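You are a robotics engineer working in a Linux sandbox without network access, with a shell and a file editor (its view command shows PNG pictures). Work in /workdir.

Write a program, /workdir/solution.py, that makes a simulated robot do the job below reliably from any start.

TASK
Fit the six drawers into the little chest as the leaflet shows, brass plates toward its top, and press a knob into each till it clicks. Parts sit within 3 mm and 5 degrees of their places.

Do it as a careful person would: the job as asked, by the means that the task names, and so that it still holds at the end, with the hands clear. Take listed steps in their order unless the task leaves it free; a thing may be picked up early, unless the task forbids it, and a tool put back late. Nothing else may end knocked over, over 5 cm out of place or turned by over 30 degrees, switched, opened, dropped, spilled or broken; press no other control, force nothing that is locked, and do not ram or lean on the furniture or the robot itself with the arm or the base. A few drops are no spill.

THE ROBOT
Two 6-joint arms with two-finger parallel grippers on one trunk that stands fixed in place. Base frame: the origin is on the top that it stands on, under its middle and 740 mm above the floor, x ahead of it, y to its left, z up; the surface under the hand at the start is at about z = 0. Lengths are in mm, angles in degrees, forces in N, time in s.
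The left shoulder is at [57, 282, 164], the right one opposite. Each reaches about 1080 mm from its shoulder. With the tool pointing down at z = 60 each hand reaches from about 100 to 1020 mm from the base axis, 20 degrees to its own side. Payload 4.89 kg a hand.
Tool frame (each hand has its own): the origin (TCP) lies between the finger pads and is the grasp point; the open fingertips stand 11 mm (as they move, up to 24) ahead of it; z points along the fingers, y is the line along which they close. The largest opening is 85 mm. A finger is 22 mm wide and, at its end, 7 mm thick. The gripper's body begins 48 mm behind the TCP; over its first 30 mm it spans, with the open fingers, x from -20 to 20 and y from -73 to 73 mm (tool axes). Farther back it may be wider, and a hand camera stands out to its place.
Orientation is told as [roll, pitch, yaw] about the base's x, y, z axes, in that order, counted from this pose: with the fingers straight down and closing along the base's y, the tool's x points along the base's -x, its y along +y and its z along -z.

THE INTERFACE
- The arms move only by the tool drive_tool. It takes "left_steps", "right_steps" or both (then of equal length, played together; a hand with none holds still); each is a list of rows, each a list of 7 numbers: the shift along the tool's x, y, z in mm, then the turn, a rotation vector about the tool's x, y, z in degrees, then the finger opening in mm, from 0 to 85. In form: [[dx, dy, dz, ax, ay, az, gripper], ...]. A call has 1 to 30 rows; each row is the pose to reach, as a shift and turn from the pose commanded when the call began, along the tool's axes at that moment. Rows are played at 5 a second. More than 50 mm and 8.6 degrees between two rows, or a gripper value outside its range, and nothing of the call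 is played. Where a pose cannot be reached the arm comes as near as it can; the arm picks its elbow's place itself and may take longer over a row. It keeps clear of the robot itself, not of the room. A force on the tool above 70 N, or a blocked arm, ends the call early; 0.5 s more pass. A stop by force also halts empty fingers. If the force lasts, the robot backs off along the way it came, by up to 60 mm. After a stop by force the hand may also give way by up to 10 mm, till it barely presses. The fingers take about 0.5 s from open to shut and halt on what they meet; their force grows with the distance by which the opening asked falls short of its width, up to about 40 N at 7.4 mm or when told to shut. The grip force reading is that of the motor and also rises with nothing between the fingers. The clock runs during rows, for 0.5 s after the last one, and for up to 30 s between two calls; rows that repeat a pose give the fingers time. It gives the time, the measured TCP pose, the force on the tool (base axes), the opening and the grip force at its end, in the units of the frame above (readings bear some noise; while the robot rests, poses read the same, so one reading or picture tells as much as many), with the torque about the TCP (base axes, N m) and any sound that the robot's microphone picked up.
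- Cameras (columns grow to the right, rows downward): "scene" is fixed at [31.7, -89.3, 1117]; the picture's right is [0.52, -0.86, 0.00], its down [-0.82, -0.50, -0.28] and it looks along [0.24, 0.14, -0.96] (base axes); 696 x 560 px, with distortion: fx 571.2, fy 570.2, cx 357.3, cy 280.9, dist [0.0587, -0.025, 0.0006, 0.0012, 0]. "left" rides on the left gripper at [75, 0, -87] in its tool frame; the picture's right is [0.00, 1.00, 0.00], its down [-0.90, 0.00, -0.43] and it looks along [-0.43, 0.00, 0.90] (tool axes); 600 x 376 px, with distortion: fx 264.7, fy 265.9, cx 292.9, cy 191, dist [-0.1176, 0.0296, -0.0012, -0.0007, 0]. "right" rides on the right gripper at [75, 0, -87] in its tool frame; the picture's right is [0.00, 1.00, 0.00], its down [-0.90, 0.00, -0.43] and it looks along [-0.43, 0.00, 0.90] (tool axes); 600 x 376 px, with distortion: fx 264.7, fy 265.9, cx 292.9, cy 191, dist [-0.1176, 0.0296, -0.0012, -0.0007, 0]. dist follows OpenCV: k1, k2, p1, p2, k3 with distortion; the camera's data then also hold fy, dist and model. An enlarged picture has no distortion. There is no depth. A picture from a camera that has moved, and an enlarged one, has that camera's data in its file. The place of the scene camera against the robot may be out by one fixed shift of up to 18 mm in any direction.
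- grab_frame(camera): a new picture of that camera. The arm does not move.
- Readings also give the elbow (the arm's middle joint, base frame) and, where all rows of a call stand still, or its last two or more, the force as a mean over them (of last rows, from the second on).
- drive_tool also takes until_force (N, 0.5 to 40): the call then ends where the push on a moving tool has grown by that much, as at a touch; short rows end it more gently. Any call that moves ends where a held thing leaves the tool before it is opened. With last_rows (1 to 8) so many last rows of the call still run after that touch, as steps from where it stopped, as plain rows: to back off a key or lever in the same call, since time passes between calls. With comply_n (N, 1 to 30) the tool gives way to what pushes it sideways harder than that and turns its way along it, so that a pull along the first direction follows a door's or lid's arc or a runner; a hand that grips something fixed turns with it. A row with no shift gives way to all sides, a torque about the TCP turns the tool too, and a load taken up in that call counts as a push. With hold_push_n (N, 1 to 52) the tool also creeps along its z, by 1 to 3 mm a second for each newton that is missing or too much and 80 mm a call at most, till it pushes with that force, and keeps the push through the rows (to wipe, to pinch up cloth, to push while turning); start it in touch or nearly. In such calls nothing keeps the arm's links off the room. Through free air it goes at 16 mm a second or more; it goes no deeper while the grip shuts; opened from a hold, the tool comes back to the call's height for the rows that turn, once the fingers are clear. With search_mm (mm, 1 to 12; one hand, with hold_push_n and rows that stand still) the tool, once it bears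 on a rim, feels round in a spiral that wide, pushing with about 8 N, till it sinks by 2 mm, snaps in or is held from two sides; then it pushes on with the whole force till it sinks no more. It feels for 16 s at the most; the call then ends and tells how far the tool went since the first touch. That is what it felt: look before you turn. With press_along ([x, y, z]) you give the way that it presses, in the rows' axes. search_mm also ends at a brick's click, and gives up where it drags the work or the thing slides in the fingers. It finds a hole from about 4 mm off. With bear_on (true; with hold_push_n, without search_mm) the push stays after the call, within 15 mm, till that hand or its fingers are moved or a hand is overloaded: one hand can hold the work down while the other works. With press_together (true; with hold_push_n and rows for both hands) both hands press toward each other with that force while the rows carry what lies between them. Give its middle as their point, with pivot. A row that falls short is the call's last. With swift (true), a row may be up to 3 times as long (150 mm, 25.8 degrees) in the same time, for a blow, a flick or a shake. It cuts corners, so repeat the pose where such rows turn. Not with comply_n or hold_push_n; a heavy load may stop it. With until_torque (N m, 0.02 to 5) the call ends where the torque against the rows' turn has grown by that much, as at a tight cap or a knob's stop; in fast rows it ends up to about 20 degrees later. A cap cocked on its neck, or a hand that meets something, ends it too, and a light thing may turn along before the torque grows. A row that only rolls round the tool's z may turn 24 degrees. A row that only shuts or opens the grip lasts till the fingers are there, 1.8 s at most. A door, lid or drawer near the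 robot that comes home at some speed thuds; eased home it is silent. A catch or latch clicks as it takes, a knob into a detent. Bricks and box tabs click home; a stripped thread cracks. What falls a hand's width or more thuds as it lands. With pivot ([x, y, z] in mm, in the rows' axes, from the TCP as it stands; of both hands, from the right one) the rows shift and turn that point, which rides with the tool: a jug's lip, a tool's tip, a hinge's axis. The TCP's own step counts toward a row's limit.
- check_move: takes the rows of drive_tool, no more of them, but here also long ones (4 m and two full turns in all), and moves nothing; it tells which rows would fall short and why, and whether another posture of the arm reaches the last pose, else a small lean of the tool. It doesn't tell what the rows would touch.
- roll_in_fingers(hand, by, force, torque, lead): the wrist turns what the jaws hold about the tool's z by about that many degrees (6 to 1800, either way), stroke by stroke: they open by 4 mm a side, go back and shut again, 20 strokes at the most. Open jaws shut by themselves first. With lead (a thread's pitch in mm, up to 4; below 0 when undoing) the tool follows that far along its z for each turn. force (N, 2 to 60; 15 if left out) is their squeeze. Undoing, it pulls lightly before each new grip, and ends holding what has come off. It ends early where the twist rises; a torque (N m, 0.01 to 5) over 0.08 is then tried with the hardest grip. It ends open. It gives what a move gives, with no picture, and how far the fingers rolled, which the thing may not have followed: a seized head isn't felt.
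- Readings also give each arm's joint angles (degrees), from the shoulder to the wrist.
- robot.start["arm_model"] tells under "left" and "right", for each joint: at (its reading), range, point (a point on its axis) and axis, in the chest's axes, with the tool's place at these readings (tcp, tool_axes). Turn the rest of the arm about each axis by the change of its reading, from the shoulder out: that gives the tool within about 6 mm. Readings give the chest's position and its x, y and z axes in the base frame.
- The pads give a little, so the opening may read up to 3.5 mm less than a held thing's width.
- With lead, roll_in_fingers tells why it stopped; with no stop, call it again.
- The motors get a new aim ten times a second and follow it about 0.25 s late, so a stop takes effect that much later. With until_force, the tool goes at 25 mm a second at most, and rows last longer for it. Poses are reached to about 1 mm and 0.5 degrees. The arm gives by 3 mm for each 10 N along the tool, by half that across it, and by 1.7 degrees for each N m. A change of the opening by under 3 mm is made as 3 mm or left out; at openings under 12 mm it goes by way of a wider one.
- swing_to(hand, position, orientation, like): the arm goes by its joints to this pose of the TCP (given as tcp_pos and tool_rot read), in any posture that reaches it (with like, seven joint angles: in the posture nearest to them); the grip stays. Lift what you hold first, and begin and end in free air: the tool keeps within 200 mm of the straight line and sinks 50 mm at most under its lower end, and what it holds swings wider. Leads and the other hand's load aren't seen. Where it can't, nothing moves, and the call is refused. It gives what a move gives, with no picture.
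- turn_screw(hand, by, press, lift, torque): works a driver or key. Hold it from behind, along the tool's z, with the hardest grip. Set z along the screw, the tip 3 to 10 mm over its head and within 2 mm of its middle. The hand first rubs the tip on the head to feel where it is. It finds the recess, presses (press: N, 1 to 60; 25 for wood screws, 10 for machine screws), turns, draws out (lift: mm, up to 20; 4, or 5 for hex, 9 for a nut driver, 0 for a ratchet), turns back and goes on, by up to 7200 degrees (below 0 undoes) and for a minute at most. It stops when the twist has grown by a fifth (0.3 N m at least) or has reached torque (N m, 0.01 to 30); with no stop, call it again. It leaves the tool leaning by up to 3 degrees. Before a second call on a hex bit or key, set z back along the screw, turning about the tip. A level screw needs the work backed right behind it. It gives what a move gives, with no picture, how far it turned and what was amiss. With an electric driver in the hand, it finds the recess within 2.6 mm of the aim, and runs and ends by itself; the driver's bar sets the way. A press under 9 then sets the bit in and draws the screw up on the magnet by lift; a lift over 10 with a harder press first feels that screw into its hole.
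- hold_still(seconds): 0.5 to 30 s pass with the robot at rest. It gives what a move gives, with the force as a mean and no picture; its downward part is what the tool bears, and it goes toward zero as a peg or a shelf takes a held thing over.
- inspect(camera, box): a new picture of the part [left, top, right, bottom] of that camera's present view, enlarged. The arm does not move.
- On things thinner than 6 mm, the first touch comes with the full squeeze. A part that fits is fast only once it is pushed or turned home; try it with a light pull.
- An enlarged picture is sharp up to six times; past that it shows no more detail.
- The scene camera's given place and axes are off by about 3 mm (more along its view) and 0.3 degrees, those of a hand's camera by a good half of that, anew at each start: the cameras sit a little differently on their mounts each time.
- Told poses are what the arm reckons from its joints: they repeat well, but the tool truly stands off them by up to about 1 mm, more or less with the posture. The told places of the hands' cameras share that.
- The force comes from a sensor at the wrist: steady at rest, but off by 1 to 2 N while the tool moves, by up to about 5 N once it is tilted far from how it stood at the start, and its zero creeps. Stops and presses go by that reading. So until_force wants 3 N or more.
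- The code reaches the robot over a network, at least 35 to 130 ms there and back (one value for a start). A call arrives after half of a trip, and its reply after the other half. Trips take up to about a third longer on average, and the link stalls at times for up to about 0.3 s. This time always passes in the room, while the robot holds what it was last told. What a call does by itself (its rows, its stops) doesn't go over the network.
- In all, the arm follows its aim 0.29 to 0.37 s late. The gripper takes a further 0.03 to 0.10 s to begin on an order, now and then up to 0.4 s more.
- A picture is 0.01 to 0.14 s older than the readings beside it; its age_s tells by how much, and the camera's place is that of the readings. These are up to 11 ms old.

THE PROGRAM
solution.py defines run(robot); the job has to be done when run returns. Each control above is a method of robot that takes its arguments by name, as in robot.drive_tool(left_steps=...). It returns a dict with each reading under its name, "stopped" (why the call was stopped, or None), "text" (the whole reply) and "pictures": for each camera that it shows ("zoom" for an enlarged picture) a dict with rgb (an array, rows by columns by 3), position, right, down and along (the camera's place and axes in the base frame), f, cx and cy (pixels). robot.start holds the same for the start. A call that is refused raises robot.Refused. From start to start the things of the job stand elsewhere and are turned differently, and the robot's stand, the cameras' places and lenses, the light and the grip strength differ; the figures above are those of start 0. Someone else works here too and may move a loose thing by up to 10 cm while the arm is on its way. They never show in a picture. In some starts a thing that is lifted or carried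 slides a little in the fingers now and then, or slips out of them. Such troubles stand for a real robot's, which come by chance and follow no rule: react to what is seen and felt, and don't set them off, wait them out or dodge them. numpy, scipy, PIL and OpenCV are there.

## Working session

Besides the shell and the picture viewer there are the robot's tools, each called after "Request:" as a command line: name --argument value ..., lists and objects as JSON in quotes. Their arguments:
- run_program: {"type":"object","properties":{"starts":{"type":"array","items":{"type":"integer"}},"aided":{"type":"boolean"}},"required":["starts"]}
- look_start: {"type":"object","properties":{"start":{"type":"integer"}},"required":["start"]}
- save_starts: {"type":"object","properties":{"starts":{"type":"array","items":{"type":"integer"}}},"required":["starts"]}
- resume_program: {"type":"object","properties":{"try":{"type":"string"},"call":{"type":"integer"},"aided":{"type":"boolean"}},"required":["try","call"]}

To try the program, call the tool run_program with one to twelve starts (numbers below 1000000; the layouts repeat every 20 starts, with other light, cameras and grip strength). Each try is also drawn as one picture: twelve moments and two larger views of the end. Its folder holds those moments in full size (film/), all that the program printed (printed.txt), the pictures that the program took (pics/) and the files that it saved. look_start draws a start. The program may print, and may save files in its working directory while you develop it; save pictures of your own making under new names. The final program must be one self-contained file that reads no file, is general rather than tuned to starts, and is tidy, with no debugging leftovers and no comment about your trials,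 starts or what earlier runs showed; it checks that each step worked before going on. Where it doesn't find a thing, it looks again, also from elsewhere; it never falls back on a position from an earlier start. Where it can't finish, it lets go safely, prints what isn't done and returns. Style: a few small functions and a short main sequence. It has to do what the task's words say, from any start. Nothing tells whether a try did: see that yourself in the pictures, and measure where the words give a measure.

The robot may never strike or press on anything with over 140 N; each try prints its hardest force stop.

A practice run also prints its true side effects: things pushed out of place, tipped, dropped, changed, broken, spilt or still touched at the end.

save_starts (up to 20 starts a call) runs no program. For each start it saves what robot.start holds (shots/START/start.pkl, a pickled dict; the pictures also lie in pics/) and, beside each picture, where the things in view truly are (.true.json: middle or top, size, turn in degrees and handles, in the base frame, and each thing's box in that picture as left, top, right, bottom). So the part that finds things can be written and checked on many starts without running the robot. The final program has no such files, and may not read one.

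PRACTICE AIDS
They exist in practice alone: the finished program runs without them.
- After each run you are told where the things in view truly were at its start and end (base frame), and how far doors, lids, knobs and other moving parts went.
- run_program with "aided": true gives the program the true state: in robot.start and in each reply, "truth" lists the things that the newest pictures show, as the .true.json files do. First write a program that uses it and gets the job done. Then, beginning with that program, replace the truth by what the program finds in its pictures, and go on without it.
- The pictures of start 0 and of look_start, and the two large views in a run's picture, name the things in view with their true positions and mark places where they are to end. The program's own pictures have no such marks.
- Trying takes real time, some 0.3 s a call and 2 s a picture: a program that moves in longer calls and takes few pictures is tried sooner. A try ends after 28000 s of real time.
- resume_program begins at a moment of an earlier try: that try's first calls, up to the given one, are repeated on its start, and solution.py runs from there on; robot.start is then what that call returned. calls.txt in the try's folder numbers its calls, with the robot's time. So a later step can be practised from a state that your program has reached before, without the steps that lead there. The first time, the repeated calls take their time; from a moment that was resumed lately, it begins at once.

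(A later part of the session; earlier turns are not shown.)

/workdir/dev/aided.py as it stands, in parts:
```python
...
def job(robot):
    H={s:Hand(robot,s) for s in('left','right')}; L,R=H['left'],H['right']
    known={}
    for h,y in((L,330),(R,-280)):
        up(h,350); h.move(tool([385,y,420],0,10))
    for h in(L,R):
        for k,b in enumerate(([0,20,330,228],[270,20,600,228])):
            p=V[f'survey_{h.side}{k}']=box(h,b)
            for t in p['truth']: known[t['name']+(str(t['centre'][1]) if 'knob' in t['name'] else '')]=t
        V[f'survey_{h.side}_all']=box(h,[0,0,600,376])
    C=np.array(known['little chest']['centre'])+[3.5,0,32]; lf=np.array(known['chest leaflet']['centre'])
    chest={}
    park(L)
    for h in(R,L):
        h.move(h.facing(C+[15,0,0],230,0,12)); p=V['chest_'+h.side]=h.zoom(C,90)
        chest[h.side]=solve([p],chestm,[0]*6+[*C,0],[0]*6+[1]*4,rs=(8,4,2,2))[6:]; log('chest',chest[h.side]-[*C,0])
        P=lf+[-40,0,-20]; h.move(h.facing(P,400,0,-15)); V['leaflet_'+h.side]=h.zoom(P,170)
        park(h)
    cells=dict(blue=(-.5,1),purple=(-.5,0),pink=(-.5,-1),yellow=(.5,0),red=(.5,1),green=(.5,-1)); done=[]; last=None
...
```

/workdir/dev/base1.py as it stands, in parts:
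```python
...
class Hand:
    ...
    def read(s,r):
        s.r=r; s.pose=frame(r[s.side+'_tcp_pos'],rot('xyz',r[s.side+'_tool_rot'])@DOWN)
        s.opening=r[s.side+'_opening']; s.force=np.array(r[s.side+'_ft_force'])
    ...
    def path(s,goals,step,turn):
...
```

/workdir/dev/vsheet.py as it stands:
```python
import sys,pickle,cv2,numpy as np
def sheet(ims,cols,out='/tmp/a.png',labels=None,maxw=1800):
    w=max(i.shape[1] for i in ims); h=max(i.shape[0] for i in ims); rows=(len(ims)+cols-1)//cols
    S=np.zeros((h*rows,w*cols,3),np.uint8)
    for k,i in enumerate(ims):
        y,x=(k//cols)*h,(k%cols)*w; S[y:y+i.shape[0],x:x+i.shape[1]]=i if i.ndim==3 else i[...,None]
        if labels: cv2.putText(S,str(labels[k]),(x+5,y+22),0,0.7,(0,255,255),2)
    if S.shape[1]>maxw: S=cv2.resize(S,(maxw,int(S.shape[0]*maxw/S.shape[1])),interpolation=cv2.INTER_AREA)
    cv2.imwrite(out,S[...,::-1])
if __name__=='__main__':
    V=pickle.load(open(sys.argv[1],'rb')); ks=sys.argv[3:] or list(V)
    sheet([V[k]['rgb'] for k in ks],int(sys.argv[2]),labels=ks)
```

View /tmp/a.png

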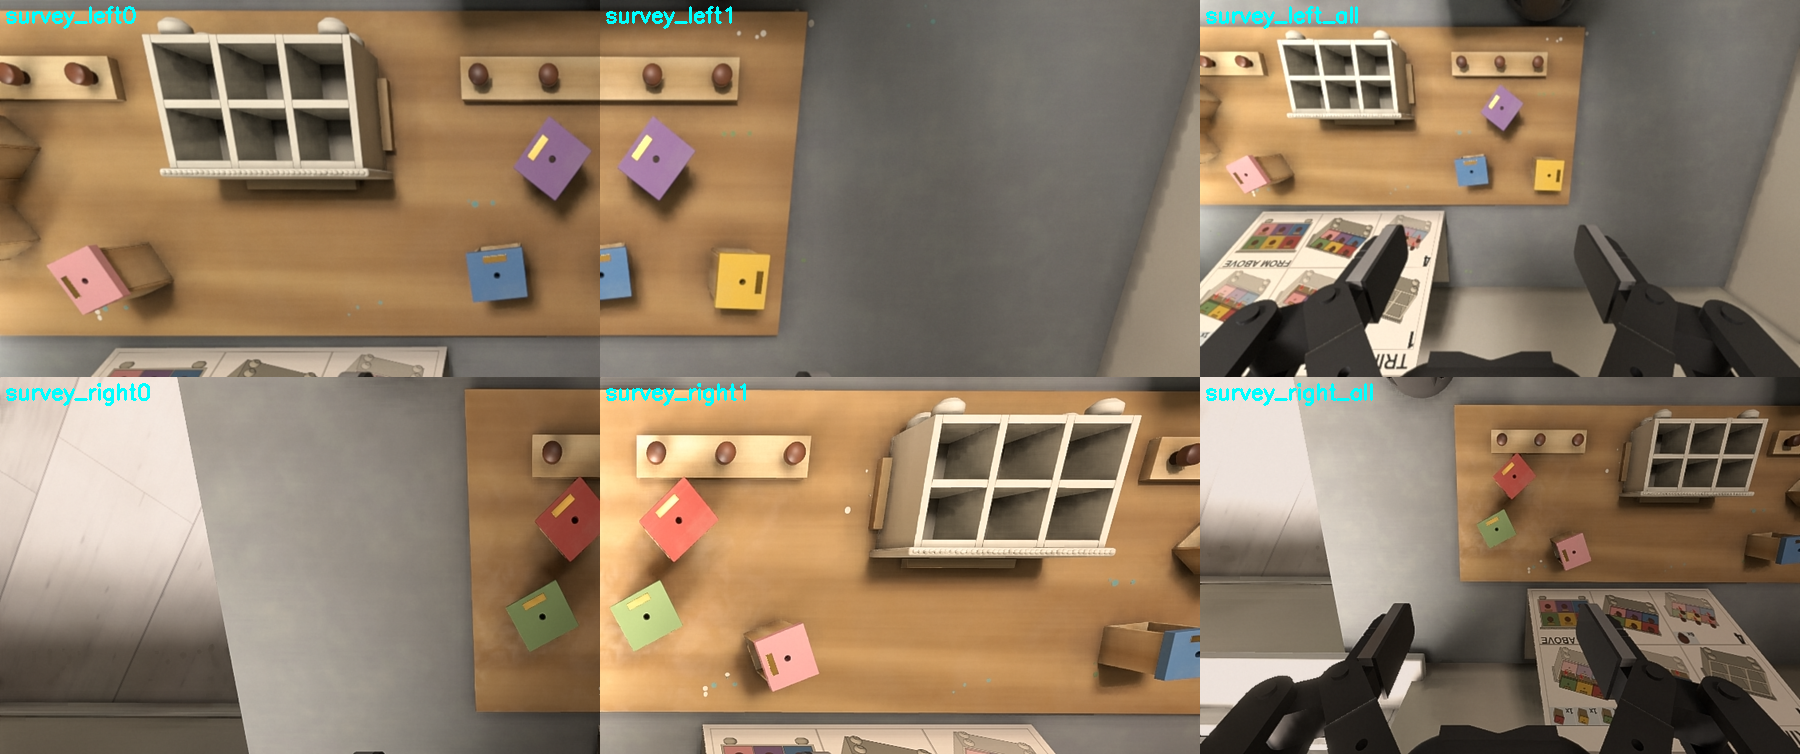

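```bash
cd /workdir; python3 - <<'EOF'
s=open('dev/aided.py').read()
s=s.replace("C=np.array(known['little chest']['centre'])+[3.5,0,32]; lf=np.array(known['chest leaflet']['centre'])",
"K=np.array([t['centre'] for k,t in known.items() if 'knob' in k]); C=np.array([K[0,0]+34.5,(K[:,1].max()+K[:,1].min())/2,86]); lf=C+[360,0,47]")
s=s.replace("            for t in p['truth']: known","            for t in p['truth']+robot.start['truth']: known")
open('dev/aided.py','w').write(s)
EOF
cat dev/base1.py dev/fit1.py dev/aided.py > solution.py
```

```text
(no output)
```

Request:
run_program --starts '[2]' --aided true

```text
start 2: the program ran to its end; ended at 315 s after 232 calls; force stops 0; side effects: none; picture: runs/008_start2/film.png
truly, at the start (base frame, mm): small red drawer middle [283.0, -244.0, 51.0], turned 133.0 degrees; small yellow drawer middle [417.0, 438.0, 51.0], turned -2.0 degrees; small green drawer middle [374.0, -274.0, 51.0], turned 118.0 degrees; small blue drawer middle [410.0, 293.0, 51.0], turned 96.0 degrees; small purple drawer middle [298.0, 348.0, 51.0], turned 143.0 degrees; small pink drawer middle [416.0, -128.0, 51.0], turned -157.0 degrees; small wooden knob middle [215.0, 275.0, 33.0], turned -90.0 degrees; small wooden knob middle [215.0, 345.0, 33.0], turned -90.0 degrees; small wooden knob middle [215.0, 415.0, 33.0], turned -90.0 degrees; small wooden knob middle [215.0, -125.0, 33.0], turned -90.0 degrees; small wooden knob middle [215.0, -195.0, 33.0], turned -90.0 degrees; small wooden knob middle [215.0, -265.0, 33.0], turned -90.0 degrees; chest leaflet middle [615.0, 11.0, 133.0], turned -90.0 degrees; chest carrying board middle [325.0, 75.0, 14.0], turned -90.0 degrees; little chest middle [246.0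, 75.0, 54.0], turned -90.0 degrees
truly, at the end (base frame, mm): small red drawer middle [276.0, 134.0, 60.0], turned -90.0 degrees; small yellow drawer middle [276.0, 74.0, 60.0], turned -90.0 degrees; small green drawer middle [276.0, 16.0, 60.0], turned -90.0 degrees; small blue drawer middle [223.0, 134.0, 60.0], turned -90.0 degrees; small purple drawer middle [223.0, 74.0, 60.0], turned -90.0 degrees; small pink drawer middle [223.0, 15.0, 60.0], turned -90.0 degrees; small wooden knob middle [276.0, 74.0, 102.0], turned -90.0 degrees; small wooden knob middle [223.0, 134.0, 102.0], turned -88.0 degrees; small wooden knob middle [276.0, 134.0, 102.0], turned -89.0 degrees; small wooden knob middle [223.0, 74.0, 102.0], turned -87.0 degrees; small wooden knob middle [223.0, 15.0, 102.0], turned -90.0 degrees; small wooden knob middle [276.0, 16.0, 102.0], turned -83.0 degrees
```

```bash
cd /workdir; grep -v -E '^[lr] .*t [0-9.]+ $' runs/008_start2/log.txt | sed "s/'size': [^]]*], //g; s/'name': //g; s/'foot_top_z'//g" | cut -c1-330
```

```text
chest [ 1.32463359  1.70751295 -1.37562475  0.05419645]
chest [ 0.37632719 -2.0975931   1.04669896  0.09111622]
held [{'small blue drawer', 'centre': [222.0, 135.0, 138.0], 'yaw': -90.0, 'tilt': 0, : [101.0, 174.0]}]
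inhand [ 0.86896907 -1.89084607  1.77187341 -0.26952149] chest [ 2.79133016 -3.26319026  1.10688799  0.04470241]
seated [{'small blue drawer', 'centre': [224.0, 134.0, 60.0], 'yaw': -90.0, 'tilt': 0, : [24.0, 96.0]}]
held [{'small purple drawer', 'centre': [222.0, 76.0, 137.0], 'yaw': -90.0, 'tilt': 0, : [101.0, 173.0]}]
inhand [ 0.89543323 -1.86090978  1.82251513  0.53428027] chest [ 2.46163343 -2.83946144  1.3102573  -0.02869323]
seated [{'small purple drawer', 'centre': [224.0, 75.0, 60.0], 'yaw': -90.0, 'tilt': 0, : [24.0, 96.0]}]
held [{'small pink drawer', 'centre': [223.0, 15.0, 138.0], 'yaw': -90.0, 'tilt': 0, : [102.0, 174.0]}]
inhand [-0.80215571  0.39892113  0.1784581   0.52939734] chest [-0.37805843  1.60544461 -0.62064211  0.1608074 ]
seated [{'small pink drawer', 'centre': [224.0, 16.0, 60.0], 'yaw': -90.0, 'tilt': 0, : [24.0, 96.0]}]
held [{'small yellow drawer', 'centre': [275.0, 76.0, 137.0], 'yaw': -90.0, 'tilt': 0, : [101.0, 173.0]}]
inhand [-1.1902424  -0.94704952  1.48181153 -0.08752432] chest [-0.09658484 -1.85176043  0.96956178 -0.09898093]
seated [{'small yellow drawer', 'centre': [277.0, 75.0, 60.0], 'yaw': -90.0, 'tilt': 0, : [24.0, 96.0]}]
held [{'small red drawer', 'centre': [277.0, 135.0, 138.0], 'yaw': -90.0, 'tilt': 0, : [102.0, 174.0]}]
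inhand [ 0.74260867  1.61630764  0.50342283 -0.05192862] chest [ 1.54676187  1.27509505 -0.96674712 -0.1746553 ]
seated [{'small red drawer', 'centre': [277.0, 134.0, 60.0], 'yaw': -90.0, 'tilt': 0, : [24.0, 96.0]}]
held [{'small green drawer', 'centre': [277.0, 15.0, 137.0], 'yaw': -90.0, 'tilt': 0, : [101.0, 173.0]}]
inhand [ 1.44118129  1.59816336 -0.2780093   0.31350213] chest [ 1.85276699  2.26684007  0.18743657 -0.30163326]
seated [{'small green drawer', 'centre': [277.0, 16.0, 60.0], 'yaw': -90.0, 'tilt': 0, : [24.0, 96.0]}]
knob [ 215. -265.   41.] 45.0 0
kheld [{'small wooden knob', 'centre': [277.0, 15.0, 123.0], 'yaw': -89.0, 'tilt': 4, : [108.0, 138.0]}]
r [276.2  15.4 135.6] -> [274.5  17.2 122.7] [-1.0, 0.5, 44.4] F [ 0.5 -0.9  1.7] o 19.6 38.2 t 199.1 ['the right tool went since the first touch: [-1.3, 1.8, -11.4]', 'heard: snap', 'stopped in row 5 (right hand): it sank and bears again, or is held from two sides; the commanded pose is now the measured one']
depth -3.799999999999997
kseated [{'small wooden knob', 'centre': [275.0, 17.0, 102.0], 'yaw': -84.0, 'tilt': 0, : [88.0, 117.0]}]
knob [ 215. -195.   41.] 55.43747535111818 0
kheld [{'small wooden knob', 'centre': [223.0, 15.0, 124.0], 'yaw': -90.0, 'tilt': 0, : [109.0, 138.0]}]
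r [222.8  15.5 135.6] -> [222.   16.7 125. ] [-0.1, -0.5, 55.5] F [0.7 0.1 1. ] o 19.6 39.2 t 217.2 ['the right tool went since the first touch: [-1.2, 0.8, -8.6]', 'heard: snap', 'stopped in row 5 (right hand): it sank and bears again, or is held from two sides; the commanded pose is now the measured one']
depth -1.5
kseated [{'small wooden knob', 'centre': [222.0, 16.0, 102.0], 'yaw': -90.0, 'tilt': 0, : [88.0, 117.0]}, {'small wooden knob', 'centre': [275.0, 17.0, 102.0], 'yaw': -84.0, 'tilt': 0, : [88.0, 117.0]}]
knob [ 215. -125.   41.] 62.28149837181665 0
kheld [{'small wooden knob', 'centre': [223.0, 75.0, 123.0], 'yaw': -89.0, 'tilt': 0, : [109.0, 137.0]}]
r [222.7  75.  135.5] -> [224.8  74.7 124.7] [1.8, 0.0, 62.6] F [-0.1  0.7  0.6] o 19.6 39.0 t 239.4 ['the right tool went since the first touch: [2.2, -0.8, -1.7]', 'heard: snap', 'stopped in row 5 (right hand): it sank and bears again, or is held from two sides; the commanded pose is now the measured one']
depth -1.7999999999999972
kseated [{'small wooden knob', 'centre': [225.0, 75.0, 102.0], 'yaw': -87.0, 'tilt': 0, : [88.0, 117.0]}, {'small wooden knob', 'centre': [224.0, 16.0, 102.0], 'yaw': -90.0, 'tilt': 0, : [88.0, 117.0]}, {'small wooden knob', 'centre': [277.0, 16.0, 102.0], 'yaw': -83.0, 'tilt': 0, : [88.0, 117.0]}]
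knob [215. 275.  41.] -43.09084756700362 10
kheld [{'small wooden knob', 'centre': [276.0, 74.0, 123.0], 'yaw': -90.0, 'tilt': 1, : [109.0, 138.0]}]
l [278.4  73.  135.3] -> [277.2  71.7 123.1] [1.5, 9.8, -42.3] F [ 0.4 -0.6  1. ] o 19.6 38.3 t 268.0 ['the left tool went since the first touch: [-1.4, -1.3, -3.1]', 'heard: snap', 'stopped in row 5 (left hand): it sank and bears again, or is held from two sides; the commanded pose is now the measured one']
depth -3.1493279247014385
kseated [{'small wooden knob', 'centre': [275.0, 74.0, 102.0], 'yaw': -90.0, 'tilt': 0, : [88.0, 117.0]}, {'small wooden knob', 'centre': [223.0, 74.0, 102.0], 'yaw': -87.0, 'tilt': 0, : [88.0, 117.0]}, {'small wooden knob', 'centre': [223.0, 15.0, 102.0], 'yaw': -90.0, 'tilt': 0, : [88.0, 117.0]}, {'small wooden knob', 'centre'
knob [215. 345.  41.] -25.82099197418928 10
kheld [{'small wooden knob', 'centre': [223.0, 135.0, 123.0], 'yaw': -90.0, 'tilt': 2, : [108.0, 138.0]}]
l [225.4 133.3 135.3] -> [225.9 132.  122.9] [0.1, 10.3, -26.2] F [-0.6 -0.8  1.1] o 19.6 38.8 t 287.6 ['the left tool went since the first touch: [-0.3, -1.3, -10.4]', 'heard: snap', 'stopped in row 5 (left hand): it sank and bears again, or is held from two sides; the commanded pose is now the measured one']
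depth -3.349327924701427
kseated [{'small wooden knob', 'centre': [275.0, 74.0, 102.0], 'yaw': -90.0, 'tilt': 0, : [88.0, 117.0]}, {'small wooden knob', 'centre': [223.0, 134.0, 102.0], 'yaw': -88.0, 'tilt': 0, : [88.0, 117.0]}, {'small wooden knob', 'centre': [223.0, 74.0, 102.0], 'yaw': -87.0, 'tilt': 0, : [88.0, 117.0]}, {'small wooden knob', 'centre
knob [215. 415.  41.] -1.8476102659945959 20
kheld [{'small wooden knob', 'centre': [277.0, 135.0, 122.0], 'yaw': -90.0, 'tilt': 0, : [108.0, 137.0]}]
l [282.  134.3 134.5] -> [282.1 133.3 123.3] [-0.1, 20.6, -2.2] F [-0.6 -1.1  0.7] o 19.6 38.9 t 307.5 ['the left tool went since the first touch: [-0.2, -0.9, -10.0]', 'heard: snap', 'stopped in row 5 (left hand): it sank and bears again, or is held from two sides; the commanded pose is now the measured one']
depth -2.2049282429674832
kseated [{'small wooden knob', 'centre': [276.0, 74.0, 102.0], 'yaw': -90.0, 'tilt': 0, : [88.0, 117.0]}, {'small wooden knob', 'centre': [223.0, 134.0, 102.0], 'yaw': -88.0, 'tilt': 0, : [88.0, 117.0]}, {'small wooden knob', 'centre': [276.0, 134.0, 102.0], 'yaw': -89.0, 'tilt': 0, : [88.0, 117.0]}, {'small wooden knob', 'centr
```

```bash
cd /workdir; python3 dev/vsheet.py runs/008_start2/data.pkl 4 look_yellow hover_yellow held_yellow held_green seated_green leaflet_right knob5 kgrip5 kheld5 kheld0 kseated0 final
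```

```text
(no output)
```

View /tmp/a.png

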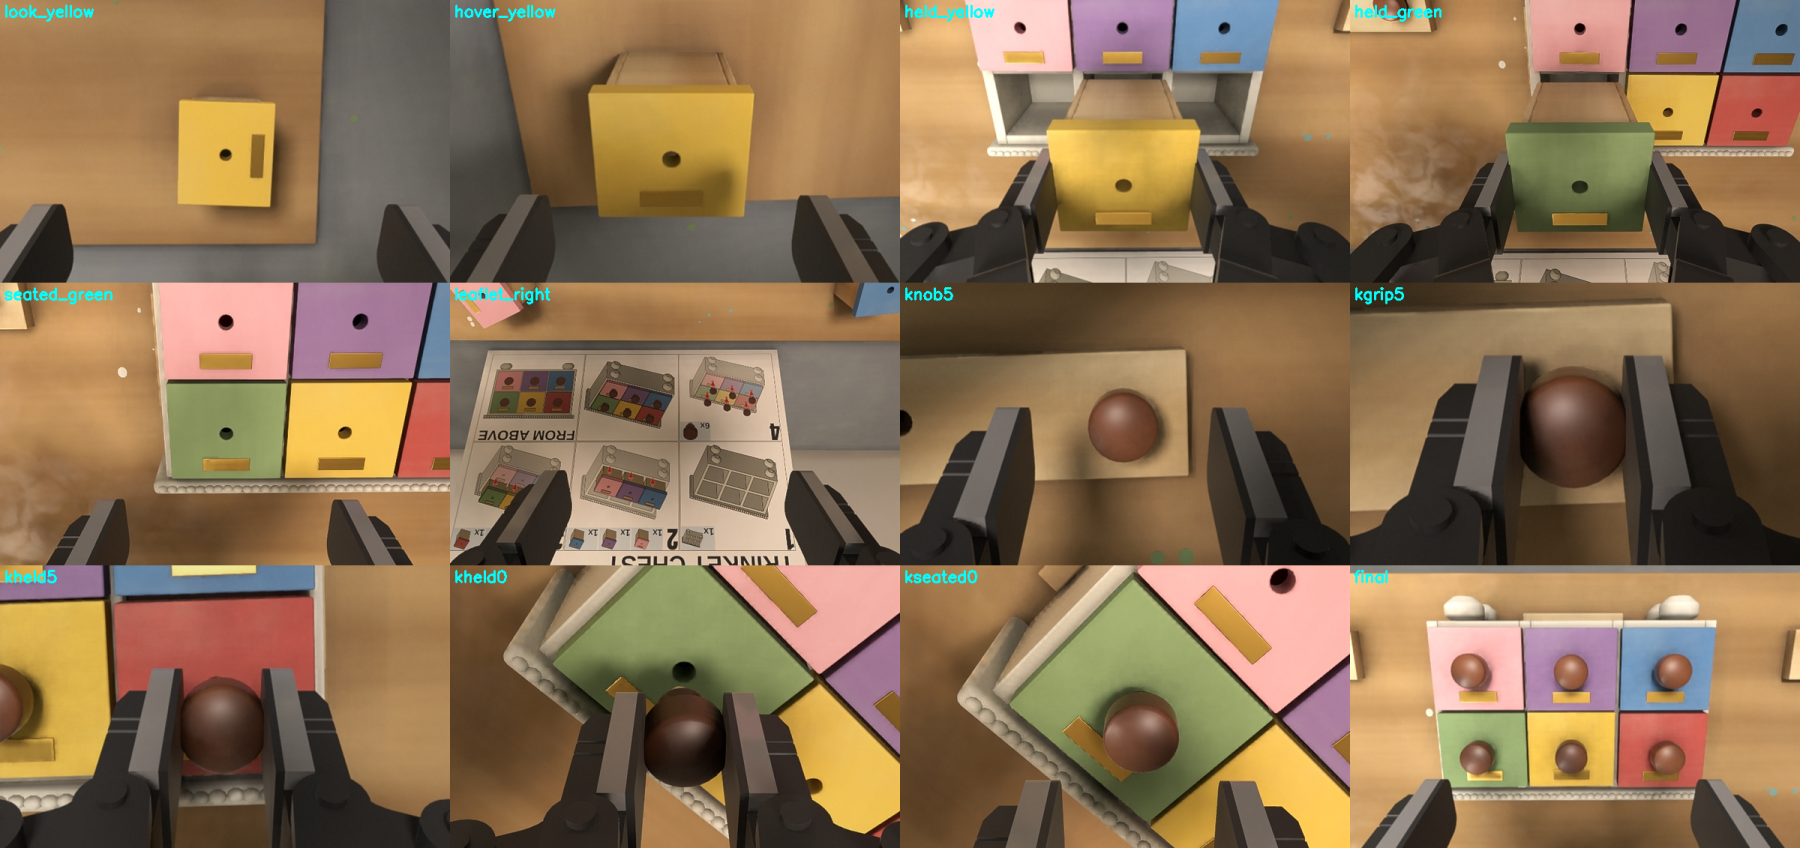

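Request:
run_program --starts '[21,32,57,40,43,66]' --aided true

```text
start 21: the program ran to its end; ended at 290 s after 207 calls; force stops 0; side effects: none; picture: runs/009_start21/film.png
truly, at the start (base frame, mm): small red drawer middle [458.0, -362.0, 51.0], turned 52.0 degrees; small yellow drawer middle [356.0, 532.0, 24.0], turned -9.0 degrees; small green drawer middle [354.0, -377.0, 51.0], turned -17.0 degrees; small blue drawer middle [421.0, 24.0, 51.0], turned 86.0 degrees; small purple drawer middle [469.0, 321.0, 51.0], turned 9.0 degrees; small pink drawer middle [361.0, -164.0, 51.0], turned 70.0 degrees; small wooden knob middle [265.0, 225.0, 33.0], turned -90.0 degrees; small wooden knob middle [265.0, 295.0, 33.0], turned -90.0 degrees; small wooden knob middle [265.0, 365.0, 33.0], turned -90.0 degrees; small wooden knob middle [265.0, -175.0, 33.0], turned -90.0 degrees; small wooden knob middle [265.0, -245.0, 33.0], turned -90.0 degrees; small wooden knob middle [265.0, -315.0, 33.0], turned -90.0 degrees; chest leaflet middle [660.0, 25.0, 133.0], turned -90.0 degrees; little chest middle [296.0, 25.0, 54.0], turned -90.0 degrees; chest carrying board middle [375.0, 25.0, 14.0], turned -90.0 degrees
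truly, at the end (base frame, mm): small red drawer middle [326.0, 83.0, 60.0], turned -90.0 degrees; small yellow drawer middle [356.0, 532.0, 24.0], turned -9.0 degrees; small green drawer middle [327.0, -34.0, 60.0], turned -89.0 degrees; small blue drawer middle [273.0, 83.0, 60.0], turned -89.0 degrees; small purple drawer middle [274.0, 24.0, 60.0], turned -89.0 degrees; small pink drawer middle [274.0, -35.0, 60.0], turned -89.0 degrees; small wooden knob middle [265.0, 225.0, 33.0], turned -90.0 degrees; small wooden knob middle [273.0, 83.0, 102.0], turned -89.0 degrees; small wooden knob middle [326.0, 83.0, 102.0], turned -92.0 degrees; small wooden knob middle [274.0, 24.0, 102.0], turned -91.0 degrees; small wooden knob middle [274.0, -35.0, 102.0], turned -85.0 degrees; small wooden knob middle [327.0, -34.0, 102.0], turned -91.0 degrees

start 32: the program ran to its end; ended at 163 s after 123 calls; force stops 0; side effects: none; picture: runs/009_start32/film.png
truly, at the start (base frame, mm): small red drawer middle [439.0, -255.0, 51.0], turned -21.0 degrees; small yellow drawer middle [335.0, 525.0, 24.0], turned -135.0 degrees; small green drawer middle [421.0, -347.0, 51.0], turned -28.0 degrees; small blue drawer middle [435.0, 84.0, 51.0], turned -141.0 degrees; small purple drawer middle [430.0, 288.0, 51.0], turned -149.0 degrees; small pink drawer middle [351.0, -126.0, 51.0], turned -149.0 degrees; small wooden knob middle [265.0, 225.0, 33.0], turned -90.0 degrees; small wooden knob middle [265.0, 295.0, 33.0], turned -90.0 degrees; small wooden knob middle [265.0, 365.0, 33.0], turned -90.0 degrees; small wooden knob middle [265.0, -175.0, 33.0], turned -90.0 degrees; small wooden knob middle [265.0, -245.0, 33.0], turned -90.0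 degrees; small wooden knob middle [265.0, -315.0, 33.0], turned -90.0 degrees; chest leaflet middle [660.0, 25.0, 133.0], turned -90.0 degrees; chest carrying board middle [375.0, 25.0, 14.0], turned -90.0 degrees; little chest middle [296.0, 25.0, 54.0], turned -90.0 degrees
truly, at the end (base frame, mm): small red drawer middle [300.0, 206.0, 59.0], turned 120.0 degrees; small yellow drawer middle [335.0, 525.0, 24.0], turned -135.0 degrees; small green drawer middle [318.0, -34.0, 110.0], turned -90.0 degrees; small blue drawer middle [147.0, 223.0, 24.0], turned 180.0 degrees; small purple drawer middle [511.0, -41.0, 39.0], turned -34.0 degrees; small pink drawer middle [275.0, -108.0, 51.0], turned 85.0 degrees; small wooden knob middle [264.0, 225.0, 33.0], turned -86.0 degrees; small wooden knob middle [265.0, 295.0, 33.0], turned -90.0 degrees; small wooden knob middle [265.0, 365.0, 33.0], turned -90.0 degrees; small wooden knob middle [265.0, -176.0, 33.0], turned -87.0 degrees; small wooden knob middle [265.0, -245.0, 33.0], turned -90.0 degrees; small wooden knob middle [265.0, -315.0, 33.0], turned -90.0 degrees

start 57: the program ran to its end; ended at 274 s after 186 calls; force stops 1, the hardest at 70 N; side effects: none; picture: runs/009_start57/film.png
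truly, at the start (base frame, mm): small red drawer middle [333.0, -362.0, 51.0], turned 136.0 degrees; small yellow drawer middle [480.0, 213.0, 51.0], turned -88.0 degrees; small green drawer middle [375.0, -511.0, 24.0], turned -5.0 degrees; small blue drawer middle [385.0, 167.0, 51.0], turned 40.0 degrees; small purple drawer middle [398.0, 361.0, 51.0], turned 6.0 degrees; small pink drawer middle [450.0, -171.0, 51.0], turned -10.0 degrees; small wooden knob middle [265.0, 175.0, 33.0], turned -90.0 degrees; small wooden knob middle [265.0, 245.0, 33.0], turned -90.0 degrees; small wooden knob middle [265.0, 315.0, 33.0], turned -90.0 degrees; small wooden knob middle [265.0, -225.0, 33.0], turned -90.0 degrees; small wooden knob middle [265.0, -295.0, 33.0], turned -90.0 degrees; small wooden knob middle [265.0, -365.0, 33.0], turned -90.0 degrees; chest leaflet middle [660.0, -25.0, 133.0], turned -90.0 degrees; chest carrying board middle [375.0, -25.0, 14.0], turned -90.0 degrees; little chest middle [296.0, -25.0, 54.0], turned -90.0 degrees
truly, at the end (base frame, mm): small red drawer middle [325.0, 39.0, 104.0], turned -89.0 degrees; small yellow drawer middle [327.0, -26.0, 60.0], turned -89.0 degrees; small green drawer middle [375.0, -511.0, 24.0], turned -5.0 degrees; small blue drawer middle [272.0, 33.0, 60.0], turned -89.0 degrees; small purple drawer middle [274.0, -27.0, 60.0], turned -89.0 degrees; small pink drawer middle [274.0, -85.0, 60.0], turned -89.0 degrees; small wooden knob middle [236.0, 74.0, 29.0], turned 30.0 degrees; small wooden knob middle [282.0, 2.0, 106.0], turned -52.0 degrees; small wooden knob middle [265.0, 314.0, 33.0], turned -90.0 degrees; small wooden knob middle [274.0, -27.0, 102.0], turned -63.0 degrees; small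 wooden knob middle [274.0, -85.0, 104.0], turned -91.0 degrees; small wooden knob middle [265.0, -366.0, 33.0], turned -90.0 degrees

start 40: the program ran to its end; ended at 237 s after 182 calls; force stops 0; side effects: none; picture: runs/009_start40/film.png
truly, at the start (base frame, mm): small red drawer middle [413.0, -174.0, 51.0], turned 68.0 degrees; small yellow drawer middle [306.0, 323.0, 51.0], turned 154.0 degrees; small green drawer middle [344.0, -323.0, 51.0], turned -52.0 degrees; small blue drawer middle [370.0, 62.0, 51.0], turned 177.0 degrees; small purple drawer middle [309.0, 577.0, 24.0], turned 42.0 degrees; small pink drawer middle [382.0, -11.0, 51.0], turned 97.0 degrees; small wooden knob middle [215.0, 275.0, 33.0], turned -90.0 degrees; small wooden knob middle [215.0, 345.0, 33.0], turned -90.0 degrees; small wooden knob middle [215.0, 415.0, 33.0], turned -90.0 degrees; small wooden knob middle [215.0, -125.0, 33.0], turned -90.0 degrees; small wooden knob middle [215.0, -195.0, 33.0], turned -90.0 degrees; small wooden knob middle [215.0, -265.0, 33.0], turned -90.0 degrees; chest leaflet middle [610.0, 75.0, 133.0], turned -90.0 degrees; chest carrying board middle [325.0, 75.0, 14.0], turned -90.0 degrees; little chest middle [246.0, 75.0, 54.0], turned -90.0 degrees
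truly, at the end (base frame, mm): small red drawer middle [275.0, 135.0, 60.0], turned -89.0 degrees; small yellow drawer middle [276.0, 75.0, 60.0], turned -89.0 degrees; small green drawer middle [277.0, 16.0, 60.0], turned -89.0 degrees; small blue drawer middle [463.0, 69.0, 51.0], turned 179.0 degrees; small purple drawer middle [309.0, 577.0, 24.0], turned 42.0 degrees; small pink drawer middle [224.0, 16.0, 60.0], turned -89.0 degrees; small wooden knob middle [276.0, 75.0, 102.0], turned -91.0 degrees; small wooden knob middle [275.0, 135.0, 102.0], turned -90.0 degrees; small wooden knob middle [215.0, -125.0, 33.0], turned -90.0 degrees; small wooden knob middle [224.0, 16.0, 102.0], turned -90.0 degrees; small wooden knob middle [277.0, 16.0, 102.0], turned -90.0 degrees

start 43: the program ran to its end; ended at 259 s after 189 calls; force stops 0; side effects: none; picture: runs/009_start43/film.png
truly, at the start (base frame, mm): small red drawer middle [392.0, -279.0, 51.0], turned 14.0 degrees; small yellow drawer middle [454.0, 536.0, 51.0], turned 61.0 degrees; small green drawer middle [477.0, -250.0, 51.0], turned 27.0 degrees; small blue drawer middle [472.0, 294.0, 51.0], turned 27.0 degrees; small purple drawer middle [343.0, 481.0, 51.0], turned 139.0 degrees; small pink drawer middle [462.0, 35.0, 51.0], turned 140.0 degrees; small wooden knob middle [265.0, 325.0, 33.0], turned -90.0 degrees; small wooden knob middle [265.0, 395.0, 33.0], turned -90.0 degrees; small wooden knob middle [265.0, 465.0, 33.0], turned -90.0 degrees; small wooden knob middle [265.0, -75.0, 33.0], turned -90.0 degrees; small wooden knob middle [265.0, -145.0, 33.0], turned -90.0 degrees; small wooden knob middle [265.0, -215.0, 33.0], turned -90.0 degrees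; chest leaflet middle [663.0, 120.0, 133.0], turned -91.0 degrees; little chest middle [296.0, 125.0, 54.0], turned -90.0 degrees; chest carrying board middle [375.0, 125.0, 14.0], turned -90.0 degrees
truly, at the end (base frame, mm): small red drawer middle [327.0, 183.0, 60.0], turned -90.0 degrees; small yellow drawer middle [327.0, 124.0, 60.0], turned -90.0 degrees; small green drawer middle [327.0, 66.0, 60.0], turned -90.0 degrees; small blue drawer middle [274.0, 183.0, 60.0], turned -90.0 degrees; small purple drawer middle [340.0, 399.0, 51.0], turned 137.0 degrees; small pink drawer middle [280.0, 65.0, 107.0], turned -90.0 degrees; small wooden knob middle [327.0, 124.0, 102.0], turned -84.0 degrees; small wooden knob middle [274.0, 183.0, 102.0], turned -86.0 degrees; small wooden knob middle [327.0, 183.0, 102.0], turned -90.0 degrees; small wooden knob middle [265.0, -75.0, 33.0], turned -90.0 degrees; small wooden knob middle [265.0, -145.0, 33.0], turned -90.0 degrees; small wooden knob middle [413.0, 95.0, 25.0], turned 77.0 degrees

start 66: the program ran to its end; ended at 227 s after 167 calls; force stops 0; side effects: none; picture: runs/009_start66/film.png
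truly, at the start (base frame, mm): small red drawer middle [392.0, -215.0, 51.0], turned 53.0 degrees; small yellow drawer middle [418.0, 458.0, 51.0], turned -69.0 degrees; small green drawer middle [370.0, -314.0, 51.0], turned 175.0 degrees; small blue drawer middle [348.0, 263.0, 51.0], turned -125.0 degrees; small purple drawer middle [306.0, 455.0, 51.0], turned 82.0 degrees; small pink drawer middle [372.0, 128.0, 51.0], turned 26.0 degrees; small wooden knob middle [215.0, 275.0, 33.0], turned -90.0 degrees; small wooden knob middle [215.0, 345.0, 33.0], turned -90.0 degrees; small wooden knob middle [215.0, 415.0, 33.0], turned -90.0 degrees; small wooden knob middle [215.0, -125.0, 33.0], turned -90.0 degrees; small wooden knob middle [215.0, -195.0, 33.0], turned -90.0 degrees; small wooden knob middle [215.0, -265.0, 33.0], turned -90.0 degrees; chest leaflet middle [610.0, 75.0, 133.0], turned -90.0 degrees
truly, at the end (base frame, mm): small red drawer middle [276.0, 134.0, 60.0], turned -90.0 degrees; small yellow drawer middle [276.0, 75.0, 60.0], turned -90.0 degrees; small green drawer middle [278.0, 14.0, 108.0], turned -90.0 degrees; small blue drawer middle [218.0, 15.0, 117.0], turned 180.0 degrees; small purple drawer middle [307.0, 205.0, 39.0], turned 81.0 degrees; small pink drawer middle [206.0, 108.0, 113.0], turned 180.0 degrees; small wooden knob middle [276.0, 75.0, 102.0], turned -93.0 degrees; small wooden knob middle [276.0, 134.0, 102.0], turned -90.0 degrees; small wooden knob middle [215.0, -125.0, 33.0], turned -90.0 degrees; small wooden knob middle [215.0, -195.0, 33.0], turned -90.0 degrees; small wooden knob middle [215.0, -265.0, 33.0], turned -90.0 degrees
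```

```bash
cd /workdir; for s in 32 66 43 57; do echo "== $s"; grep -v -E '^[lr] .*t [0-9.]+ $' runs/009_start$s/log.txt | grep -v -E '^(chest|kseated|knob|depth|inhand)' | sed "s/'size': [^]]*], //g; s/'name': //g; s/'foot_top_z'[^]]*]//g; s/small //g; s/; the commanded pose is now the measured one//; s/'centre': //g; s/\.0\b//g; s/stopped in row//; s/wooden knob//g; s/the right tool went since the first touch//;s/the left tool went since the first touch//; s/it sank and bears again, or is held from two sides/SANK/" | cut -c1-230; done
```

```text
== 32
held [{'blue drawer', [272, 84, 138], 'yaw': -90, 'tilt': 0, }]
l [266.7  84.  108.6] -> [267.   83.9 164.4] [0, 0.3, 90.2] F [-0.1 -0.4  0.9] o 50.8 27.5 t 47 [" 2 (left hand): the force on the tool changed by as much as was asked; the commanded pose now lies on the row's line, as far along a
seated [{'blue drawer', [282, 84, 104], 'yaw': -90, 'tilt': 64, }]
held [{'purple drawer', [272, 54, 175], 'yaw': -88, 'tilt': 84, }]
l [278.8  18.9 108.6] -> [279.1  18.7 163.9] [-0.1, 0.2, 88.1] F [-0.8  0.3 -0.6] o 51.3 27.8 t 68.7 [" 2 (left hand): the force on the tool changed by as much as was asked; the commanded pose now lies on the row's line, as far al
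seated [{'purple drawer', [278, 16, 122], 'yaw': 69, 'tilt': 180, }]
held [{'pink drawer', [273, -34, 137], 'yaw': -90, 'tilt': 0, }]
r [273.7 -31.5 108.6] -> [273.6 -32.4 173.8] [-0.2, -0.2, 87.7] F [-0.3 -0.8 -0.5] o 50.8 27.5 t 94.2 [" 2 (right hand): the force on the tool changed by as much as was asked; the commanded pose now lies on the row's line, as far 
seated [{'pink drawer', [275, -108, 51], 'yaw': 85, 'tilt': 180, }]
r [326.2  84.5 179.5] -> [326.1  85.1 178.3] [-0.4, 0, -0.2] F [-0.5 -0.2 -0.4] o 0 22.3 t 131.3 [' 11 (right hand): the held thing left the tool']
DROP [{'red drawer', [300, 206, 59], 'yaw': 120, 'tilt': 125, }]
held [{'green drawer', [328, -34, 134], 'yaw': -90, 'tilt': 1, }]
r [325.7 -33.8 117.5] -> [326.7 -34.  168.4] [0, 0, 0] F [-1.  -0.1  1. ] o 56.8 27.7 t 154.2 [" 2 (right hand): the force on the tool changed by as much as was asked; the commanded pose now lies on the row's line, as far along as
seated [{'green drawer', [318, -34, 110], 'yaw': -90, 'tilt': 71, }]
== 66
held [{'blue drawer', [223, 135, 137], 'yaw': -90, 'tilt': 0, }]
l [223.2 141.1 108.6] -> [223.5 140.8 164.8] [-0.2, 0.2, 90] F [0.1 0.3 0.5] o 50.8 34.9 t 43.9 [" 2 (left hand): the force on the tool changed by as much as was asked; the commanded pose now lies on the row's line, as far along a
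seated [{'blue drawer', [223, 129, 104], 'yaw': -90, 'tilt': 62, }]
held [{'purple drawer', [225, 100, 169], 'yaw': -89, 'tilt': 57, }]
l [223.2  76.5 108.6] -> [222.2  76.3 181.7] [0.3, 0.1, 93.5] F [0.5 0.8 1. ] o 52.1 36 t 68.5 [" 1 (left hand): the force on the tool changed by as much as was asked; the commanded pose now lies on the row's line, as far along as
seated [{'purple drawer', [307, 205, 39], 'yaw': 81, 'tilt': 87, }]
held [{'pink drawer', [219, 33, 160], 'yaw': -91, 'tilt': 31, }]
l [222.7  24.7 108.6] -> [220.4  25.1 175.8] [0.6, -0.4, 90.3] F [-1.   4.   1.2] o 51.7 36 t 96.4 [" 2 (left hand): the force on the tool changed by as much as was asked; the commanded pose now lies on the row's line, as far alon
seated [{'pink drawer', [278, 131, 113], 'yaw': 21, 'tilt': 111, }]
held [{'yellow drawer', [274, 74, 138], 'yaw': -91, 'tilt': 0, }]
seated [{'yellow drawer', [276, 74, 60], 'yaw': -90, 'tilt': 0, }]
held [{'red drawer', [275, 135, 138], 'yaw': -90, 'tilt': 0, }]
seated [{'red drawer', [276, 133, 60], 'yaw': -90, 'tilt': 0, }]
held [{'green drawer', [277, 16, 137], 'yaw': -90, 'tilt': 0, }]
r [274.7  14.4 117.5] -> [276.4  15.3 159. ] [-0.2, -0.4, -0.9] F [ 1.5 -0.1 -1.3] o 56.7 35.6 t 171.6 [" 3 (right hand): the force on the tool changed by as much as was asked; the commanded pose now lies on the row's line, as far
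seated [{'green drawer', [279, 15, 109], 'yaw': -90, 'tilt': 6, }]
kheld [{'', [276, 75, 124], 'yaw': -90, 'tilt': 0, }]
l [278.4  73.1 135.3] -> [279.1  74.5 124.4] [-3.7, 8.2, -46.3] F [0.6 0.7 2. ] o 19.9 35.5 t 198.6 [': [0.3, 1.2, -4.8]', 'heard: snap', ' 5 (left hand): SANK']
kheld [{'', [277, 134, 123], 'yaw': -90, 'tilt': 2, }]
l [282.  134.3 134.5] -> [281.7 133.8 122.1] [0, 20.6, -1.8] F [ 0.5 -0.5  1.8] o 19.9 35.5 t 218.5 [': [-1.1, -0.5, -10.2]', 'heard: snap', ' 5 (left hand): SANK']
== 43
held [{'blue drawer', [272, 185, 137], 'yaw': -91, 'tilt': 0, }]
seated [{'blue drawer', [274, 184, 60], 'yaw': -90, 'tilt': 0, }]
MOVED {'purple drawer', [343, 481, 51], 'yaw': 139, 'tilt': 0, } {'purple drawer', [340, 400, 51], 'yaw': 137, 'tilt': 0, }
held [{'pink drawer', [273, 65, 138], 'yaw': -90, 'tilt': 0, }]
r [270.   64.5 108.6] -> [270.1  64.6 163.7] [-0.1, 0.1, 89] F [0.9 0.4 0.7] o 50.7 26.7 t 83.8 [" 2 (right hand): the force on the tool changed by as much as was asked; the commanded pose now lies on the row's line, as far along 
seated [{'pink drawer', [269, 64, 122], 'yaw': -91, 'tilt': 0, }]
held [{'yellow drawer', [327, 125, 137], 'yaw': -90, 'tilt': 0, }]
seated [{'yellow drawer', [326, 125, 60], 'yaw': -90, 'tilt': 0, }]
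held [{'red drawer', [325, 185, 138], 'yaw': -89, 'tilt': 0, }]
seated [{'red drawer', [326, 184, 60], 'yaw': -91, 'tilt': 0, }]
held [{'green drawer', [326, 66, 136], 'yaw': -90, 'tilt': 0, }]
r [328.7  65.5 117.5] -> [329.   66.  164.4] [0.1, 0, 1.8] F [0.5 0.6 0.5] o 56.7 26 t 162.9 [" 2 (right hand): the force on the tool changed by as much as was asked; the commanded pose now lies on the row's line, as far along as 
seated [{'green drawer', [327, 66, 60], 'yaw': -90, 'tilt': 0, }]
kheld [{'', [328, 67, 127], 'yaw': -90, 'tilt': 4, }]
r [331.5  66.7 143.8] -> [340.1  69.4 121.3] [1.8, -0.9, 43.8] F [ 1.2 -1.3  1.8] o 19.5 26.6 t 184.1 [': [8.5, 2.7, -22.4]', ' 5 (right hand): SANK']
r [340.1  69.4 121.3] -> [341.6  69.4 122.1] [1.9, -1.1, 43.6] F [ 5.3 -0.6  2. ] o 31.7 0 t 185.3 ['heard: thud']
kheld [{'', [327, 125, 124], 'yaw': -89, 'tilt': 0, }]
l [326.2 125.  135.6] -> [326.5 124.3 119.5] [-0.1, -0.1, -24.9] F [ 0.3 -0.5  1.5] o 19.5 26.7 t 206.9 [': [0.6, -0.3, -12.5]', 'heard: snap', ' 5 (left hand): SANK']
kheld [{'', [273, 184, 124], 'yaw': -89, 'tilt': 2, }]
l [275.6 184.2 135.3] -> [276.8 181.8 121.6] [1.2, 10.8, -6.3] F [-0.6  0.4  1.6] o 19.5 26.5 t 231.7 [': [1.1, -2.2, -4.1]', 'heard: snap', ' 5 (left hand): SANK']
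kheld [{'', [326, 185, 123], 'yaw': -90, 'tilt': 0, }]
l [329.1 185.2 135.3] -> [330.2 183.9 121. ] [0.1, 10.2, 12.3] F [-1.   0.5  1.9] o 19.5 26.6 t 251.2 [': [0.7, -1, -11.3]', 'heard: snap', ' 5 (left hand): SANK']
== 57
held [{'blue drawer', [273, 35, 138], 'yaw': -90, 'tilt': 0, }]
seated [{'blue drawer', [274, 34, 60], 'yaw': -90, 'tilt': 0, }]
held [{'purple drawer', [272, -24, 137], 'yaw': -90, 'tilt': 0, }]
seated [{'purple drawer', [274, -25, 60], 'yaw': -90, 'tilt': 0, }]
held [{'pink drawer', [272, -84, 137], 'yaw': -90, 'tilt': 0, }]
seated [{'pink drawer', [274, -84, 60], 'yaw': -90, 'tilt': 0, }]
held [{'yellow drawer', [326, -25, 137], 'yaw': -90, 'tilt': 0, }]
seated [{'yellow drawer', [327, -25, 60], 'yaw': -90, 'tilt': 0, }]
held [{'red drawer', [325, 35, 137], 'yaw': -90, 'tilt': 0, }]
r [327.6  31.4 117.5] -> [327.1  31.2 163.3] [0.1, 0, 0] F [-0.3  0.8  0.2] o 56.8 31.5 t 147.1 [" 2 (right hand): the force on the tool changed by as much as was asked; the commanded pose now lies on the row's line, as far along 
seated [{'red drawer', [327, 42, 105], 'yaw': -90, 'tilt': 51, }]
kheld [{'', [272, -84, 123], 'yaw': -91, 'tilt': 0, }]
r [272.8 -84.6 135.4] -> [274.3 -82.6 125.7] [-0.6, -0.1, 31.2] F [ 1.7 -5.3  7.8] o 19.6 31.5 t 190.3 [': [0.9, 2.3, -0.7]']
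kheld [{'', [272, -25, 123], 'yaw': -67, 'tilt': 0, }]
r [272.8 -25.  135.6] -> [275.4 -25.8 120.6] [1.4, -0.1, 43.4] F [-0.8  0.4  0.9] o 19.6 31.8 t 214.6 [': [2.8, -0.5, -6]', 'heard: snap', ' 5 (right hand): SANK']
l [326.2 -25.  146.5] -> [306.3  37.9 182.4] [1.7, 1.4, -49.3] F [-0.3  2.6  3.5] o 19.2 31.6 t 231.4 ['stops so far: 1, the hardest at 70 N', ' 7 (left hand): the force on the tool passed its limit at 70 N (the readings are from 
l [306.3  37.9 182.4] -> [305.9  37.9 182.6] [1.6, 1.3, -49.3] F [ 0.2 -0.1 -0.7] o 85.2 0.1 t 233.5 ['heard: thud', 'stops so far: 1, the hardest at 70 N']
l [380.   37.9 380. ] -> [380.1  37.7 378.8] [0, 9.9, 0.3] F [ 0.5 -0.3 -0.8] o 85.2 0.1 t 235.8 ['stops so far: 1, the hardest at 70 N']
KDROP [{'', [236, 74, 29], 'yaw': 30, 'tilt': 180, }, {'', [265, 244, 33], 'yaw': -90, 'tilt': 0, }, {'', [265, 314, 33], 'yaw': -90, 'tilt': 0, }, {'', [275, -27, 102], 'yaw': -64, 'tilt': 0, }, {'', [274, -85, 104], 'yaw': -92, 
l [380.   37.8 379.6] -> [380.   37.7 378.6] [0.1, 9.9, 0.2] F [ 0.5 -0.3 -0.9] o 85.2 0.1 t 236.7 ['stops so far: 1, the hardest at 70 N']
l [265.  245.   97.5] -> [264.2 245.1  97.9] [0, 0.3, -40.5] F [ 0.5  0.2 -0.3] o 40 0.1 t 239.4 ['stops so far: 1, the hardest at 70 N']
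l [265.  245.   57.5] -> [265.3 244.8  57.5] [0.1, 0.2, -40.4] F [ 0.5  0.3 -0.2] o 40 0 t 241.7 ['stops so far: 1, the hardest at 70 N']
l [265.  245.   57.5] -> [265.3 244.8  57.5] [0.1, 0.2, -40.4] F [ 0.4  0.  -0.2] o 19.6 32.1 t 242.8 ['stops so far: 1, the hardest at 70 N']
l [265.  245.  167.5] -> [264.5 245.  167.5] [0.1, 0.3, -40.4] F [ 0.6 -0.1 -0.8] o 19.6 32 t 244.3 ['stops so far: 1, the hardest at 70 N']
l [272.8  34.5 146.5] -> [272.   34.2 146.9] [0, 0, -40.5] F [ 0.3 -0.2 -0.3] o 19.6 31.8 t 246.6 ['stops so far: 1, the hardest at 70 N']
kheld [{'', [273, 34, 123], 'yaw': -91, 'tilt': 1, }]
l [272.8  34.5 135.5] -> [272.2  35.2 136.1] [0.1, 0, -40.5] F [ 0.2  0.3 -0.5] o 19.6 31.4 t 247.4 ['stops so far: 1, the hardest at 70 N']
l [272.7  34.6 135.6] -> [273.6  30.7 128.4] [0.4, -0.5, -40.5] F [ 6.9 -0.2  5. ] o 19.6 31.7 t 264.9 [': [1.2, -3.7, -5]', 'stops so far: 1, the hardest at 70 N']
l [273.6  30.7 128.4] -> [273.6  30.8 128.4] [0.4, -0.5, -40.5] F [ 0.2  0.3 -0.6] o 32 0.1 t 266.4 ['stops so far: 1, the hardest at 70 N']
l [273.6  30.7 178.4] -> [272.2  30.8 175.5] [0.2, 0, -40.5] F [ 0.4  0.3 -0.8] o 32 0.1 t 267.5 ['stops so far: 1, the hardest at 70 N']
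l [315.8 -25.3 208.5] -> [316.2 -24.9 209.1] [-0.3, 12.1, -0.1] F [ 0.5  0.4 -0.6] o 85.2 0.1 t 269.6 ['stops so far: 1, the hardest at 70 N']
l [316.  -25.1 220. ] -> [315.9 -25.5 220.3] [-0.2, 12.1, -0.2] F [ 0.7  0.  -0.9] o 85.2 0.2 t 270.5 ['stops so far: 1, the hardest at 70 N']
l [380. 520. 300.] -> [380.  519.9 299.7] [-0.1, 0, -0.3] F [ 0.4  0.  -0.2] o 85.2 0.1 t 273.7 ['stops so far: 1, the hardest at 70 N']
```

```bash
cd /workdir; python3 - <<'EOF'
import pickle,sys,glob
sys.path.insert(0,'dev')
from vsheet import sheet
ims=[];lab=[]
for s in (21,32,57,40,43,66):
    V=pickle.load(open(f'runs/009_start{s}/data.pkl','rb'))
    ks=['survey_right1','survey_left1']+([k for k in V if k.startswith('lying0')] or ['look_yellow'])+([k for k in V if 'dropped' in k] or ['knob2' if 'knob2' in V else 'hover_pink'])[:1]
    for k in ks: ims.append(V[k]['rgb']); lab.append(f'{s} {k}')
sheet(ims,4,labels=lab)
EOF
```

```text
(no output)
```

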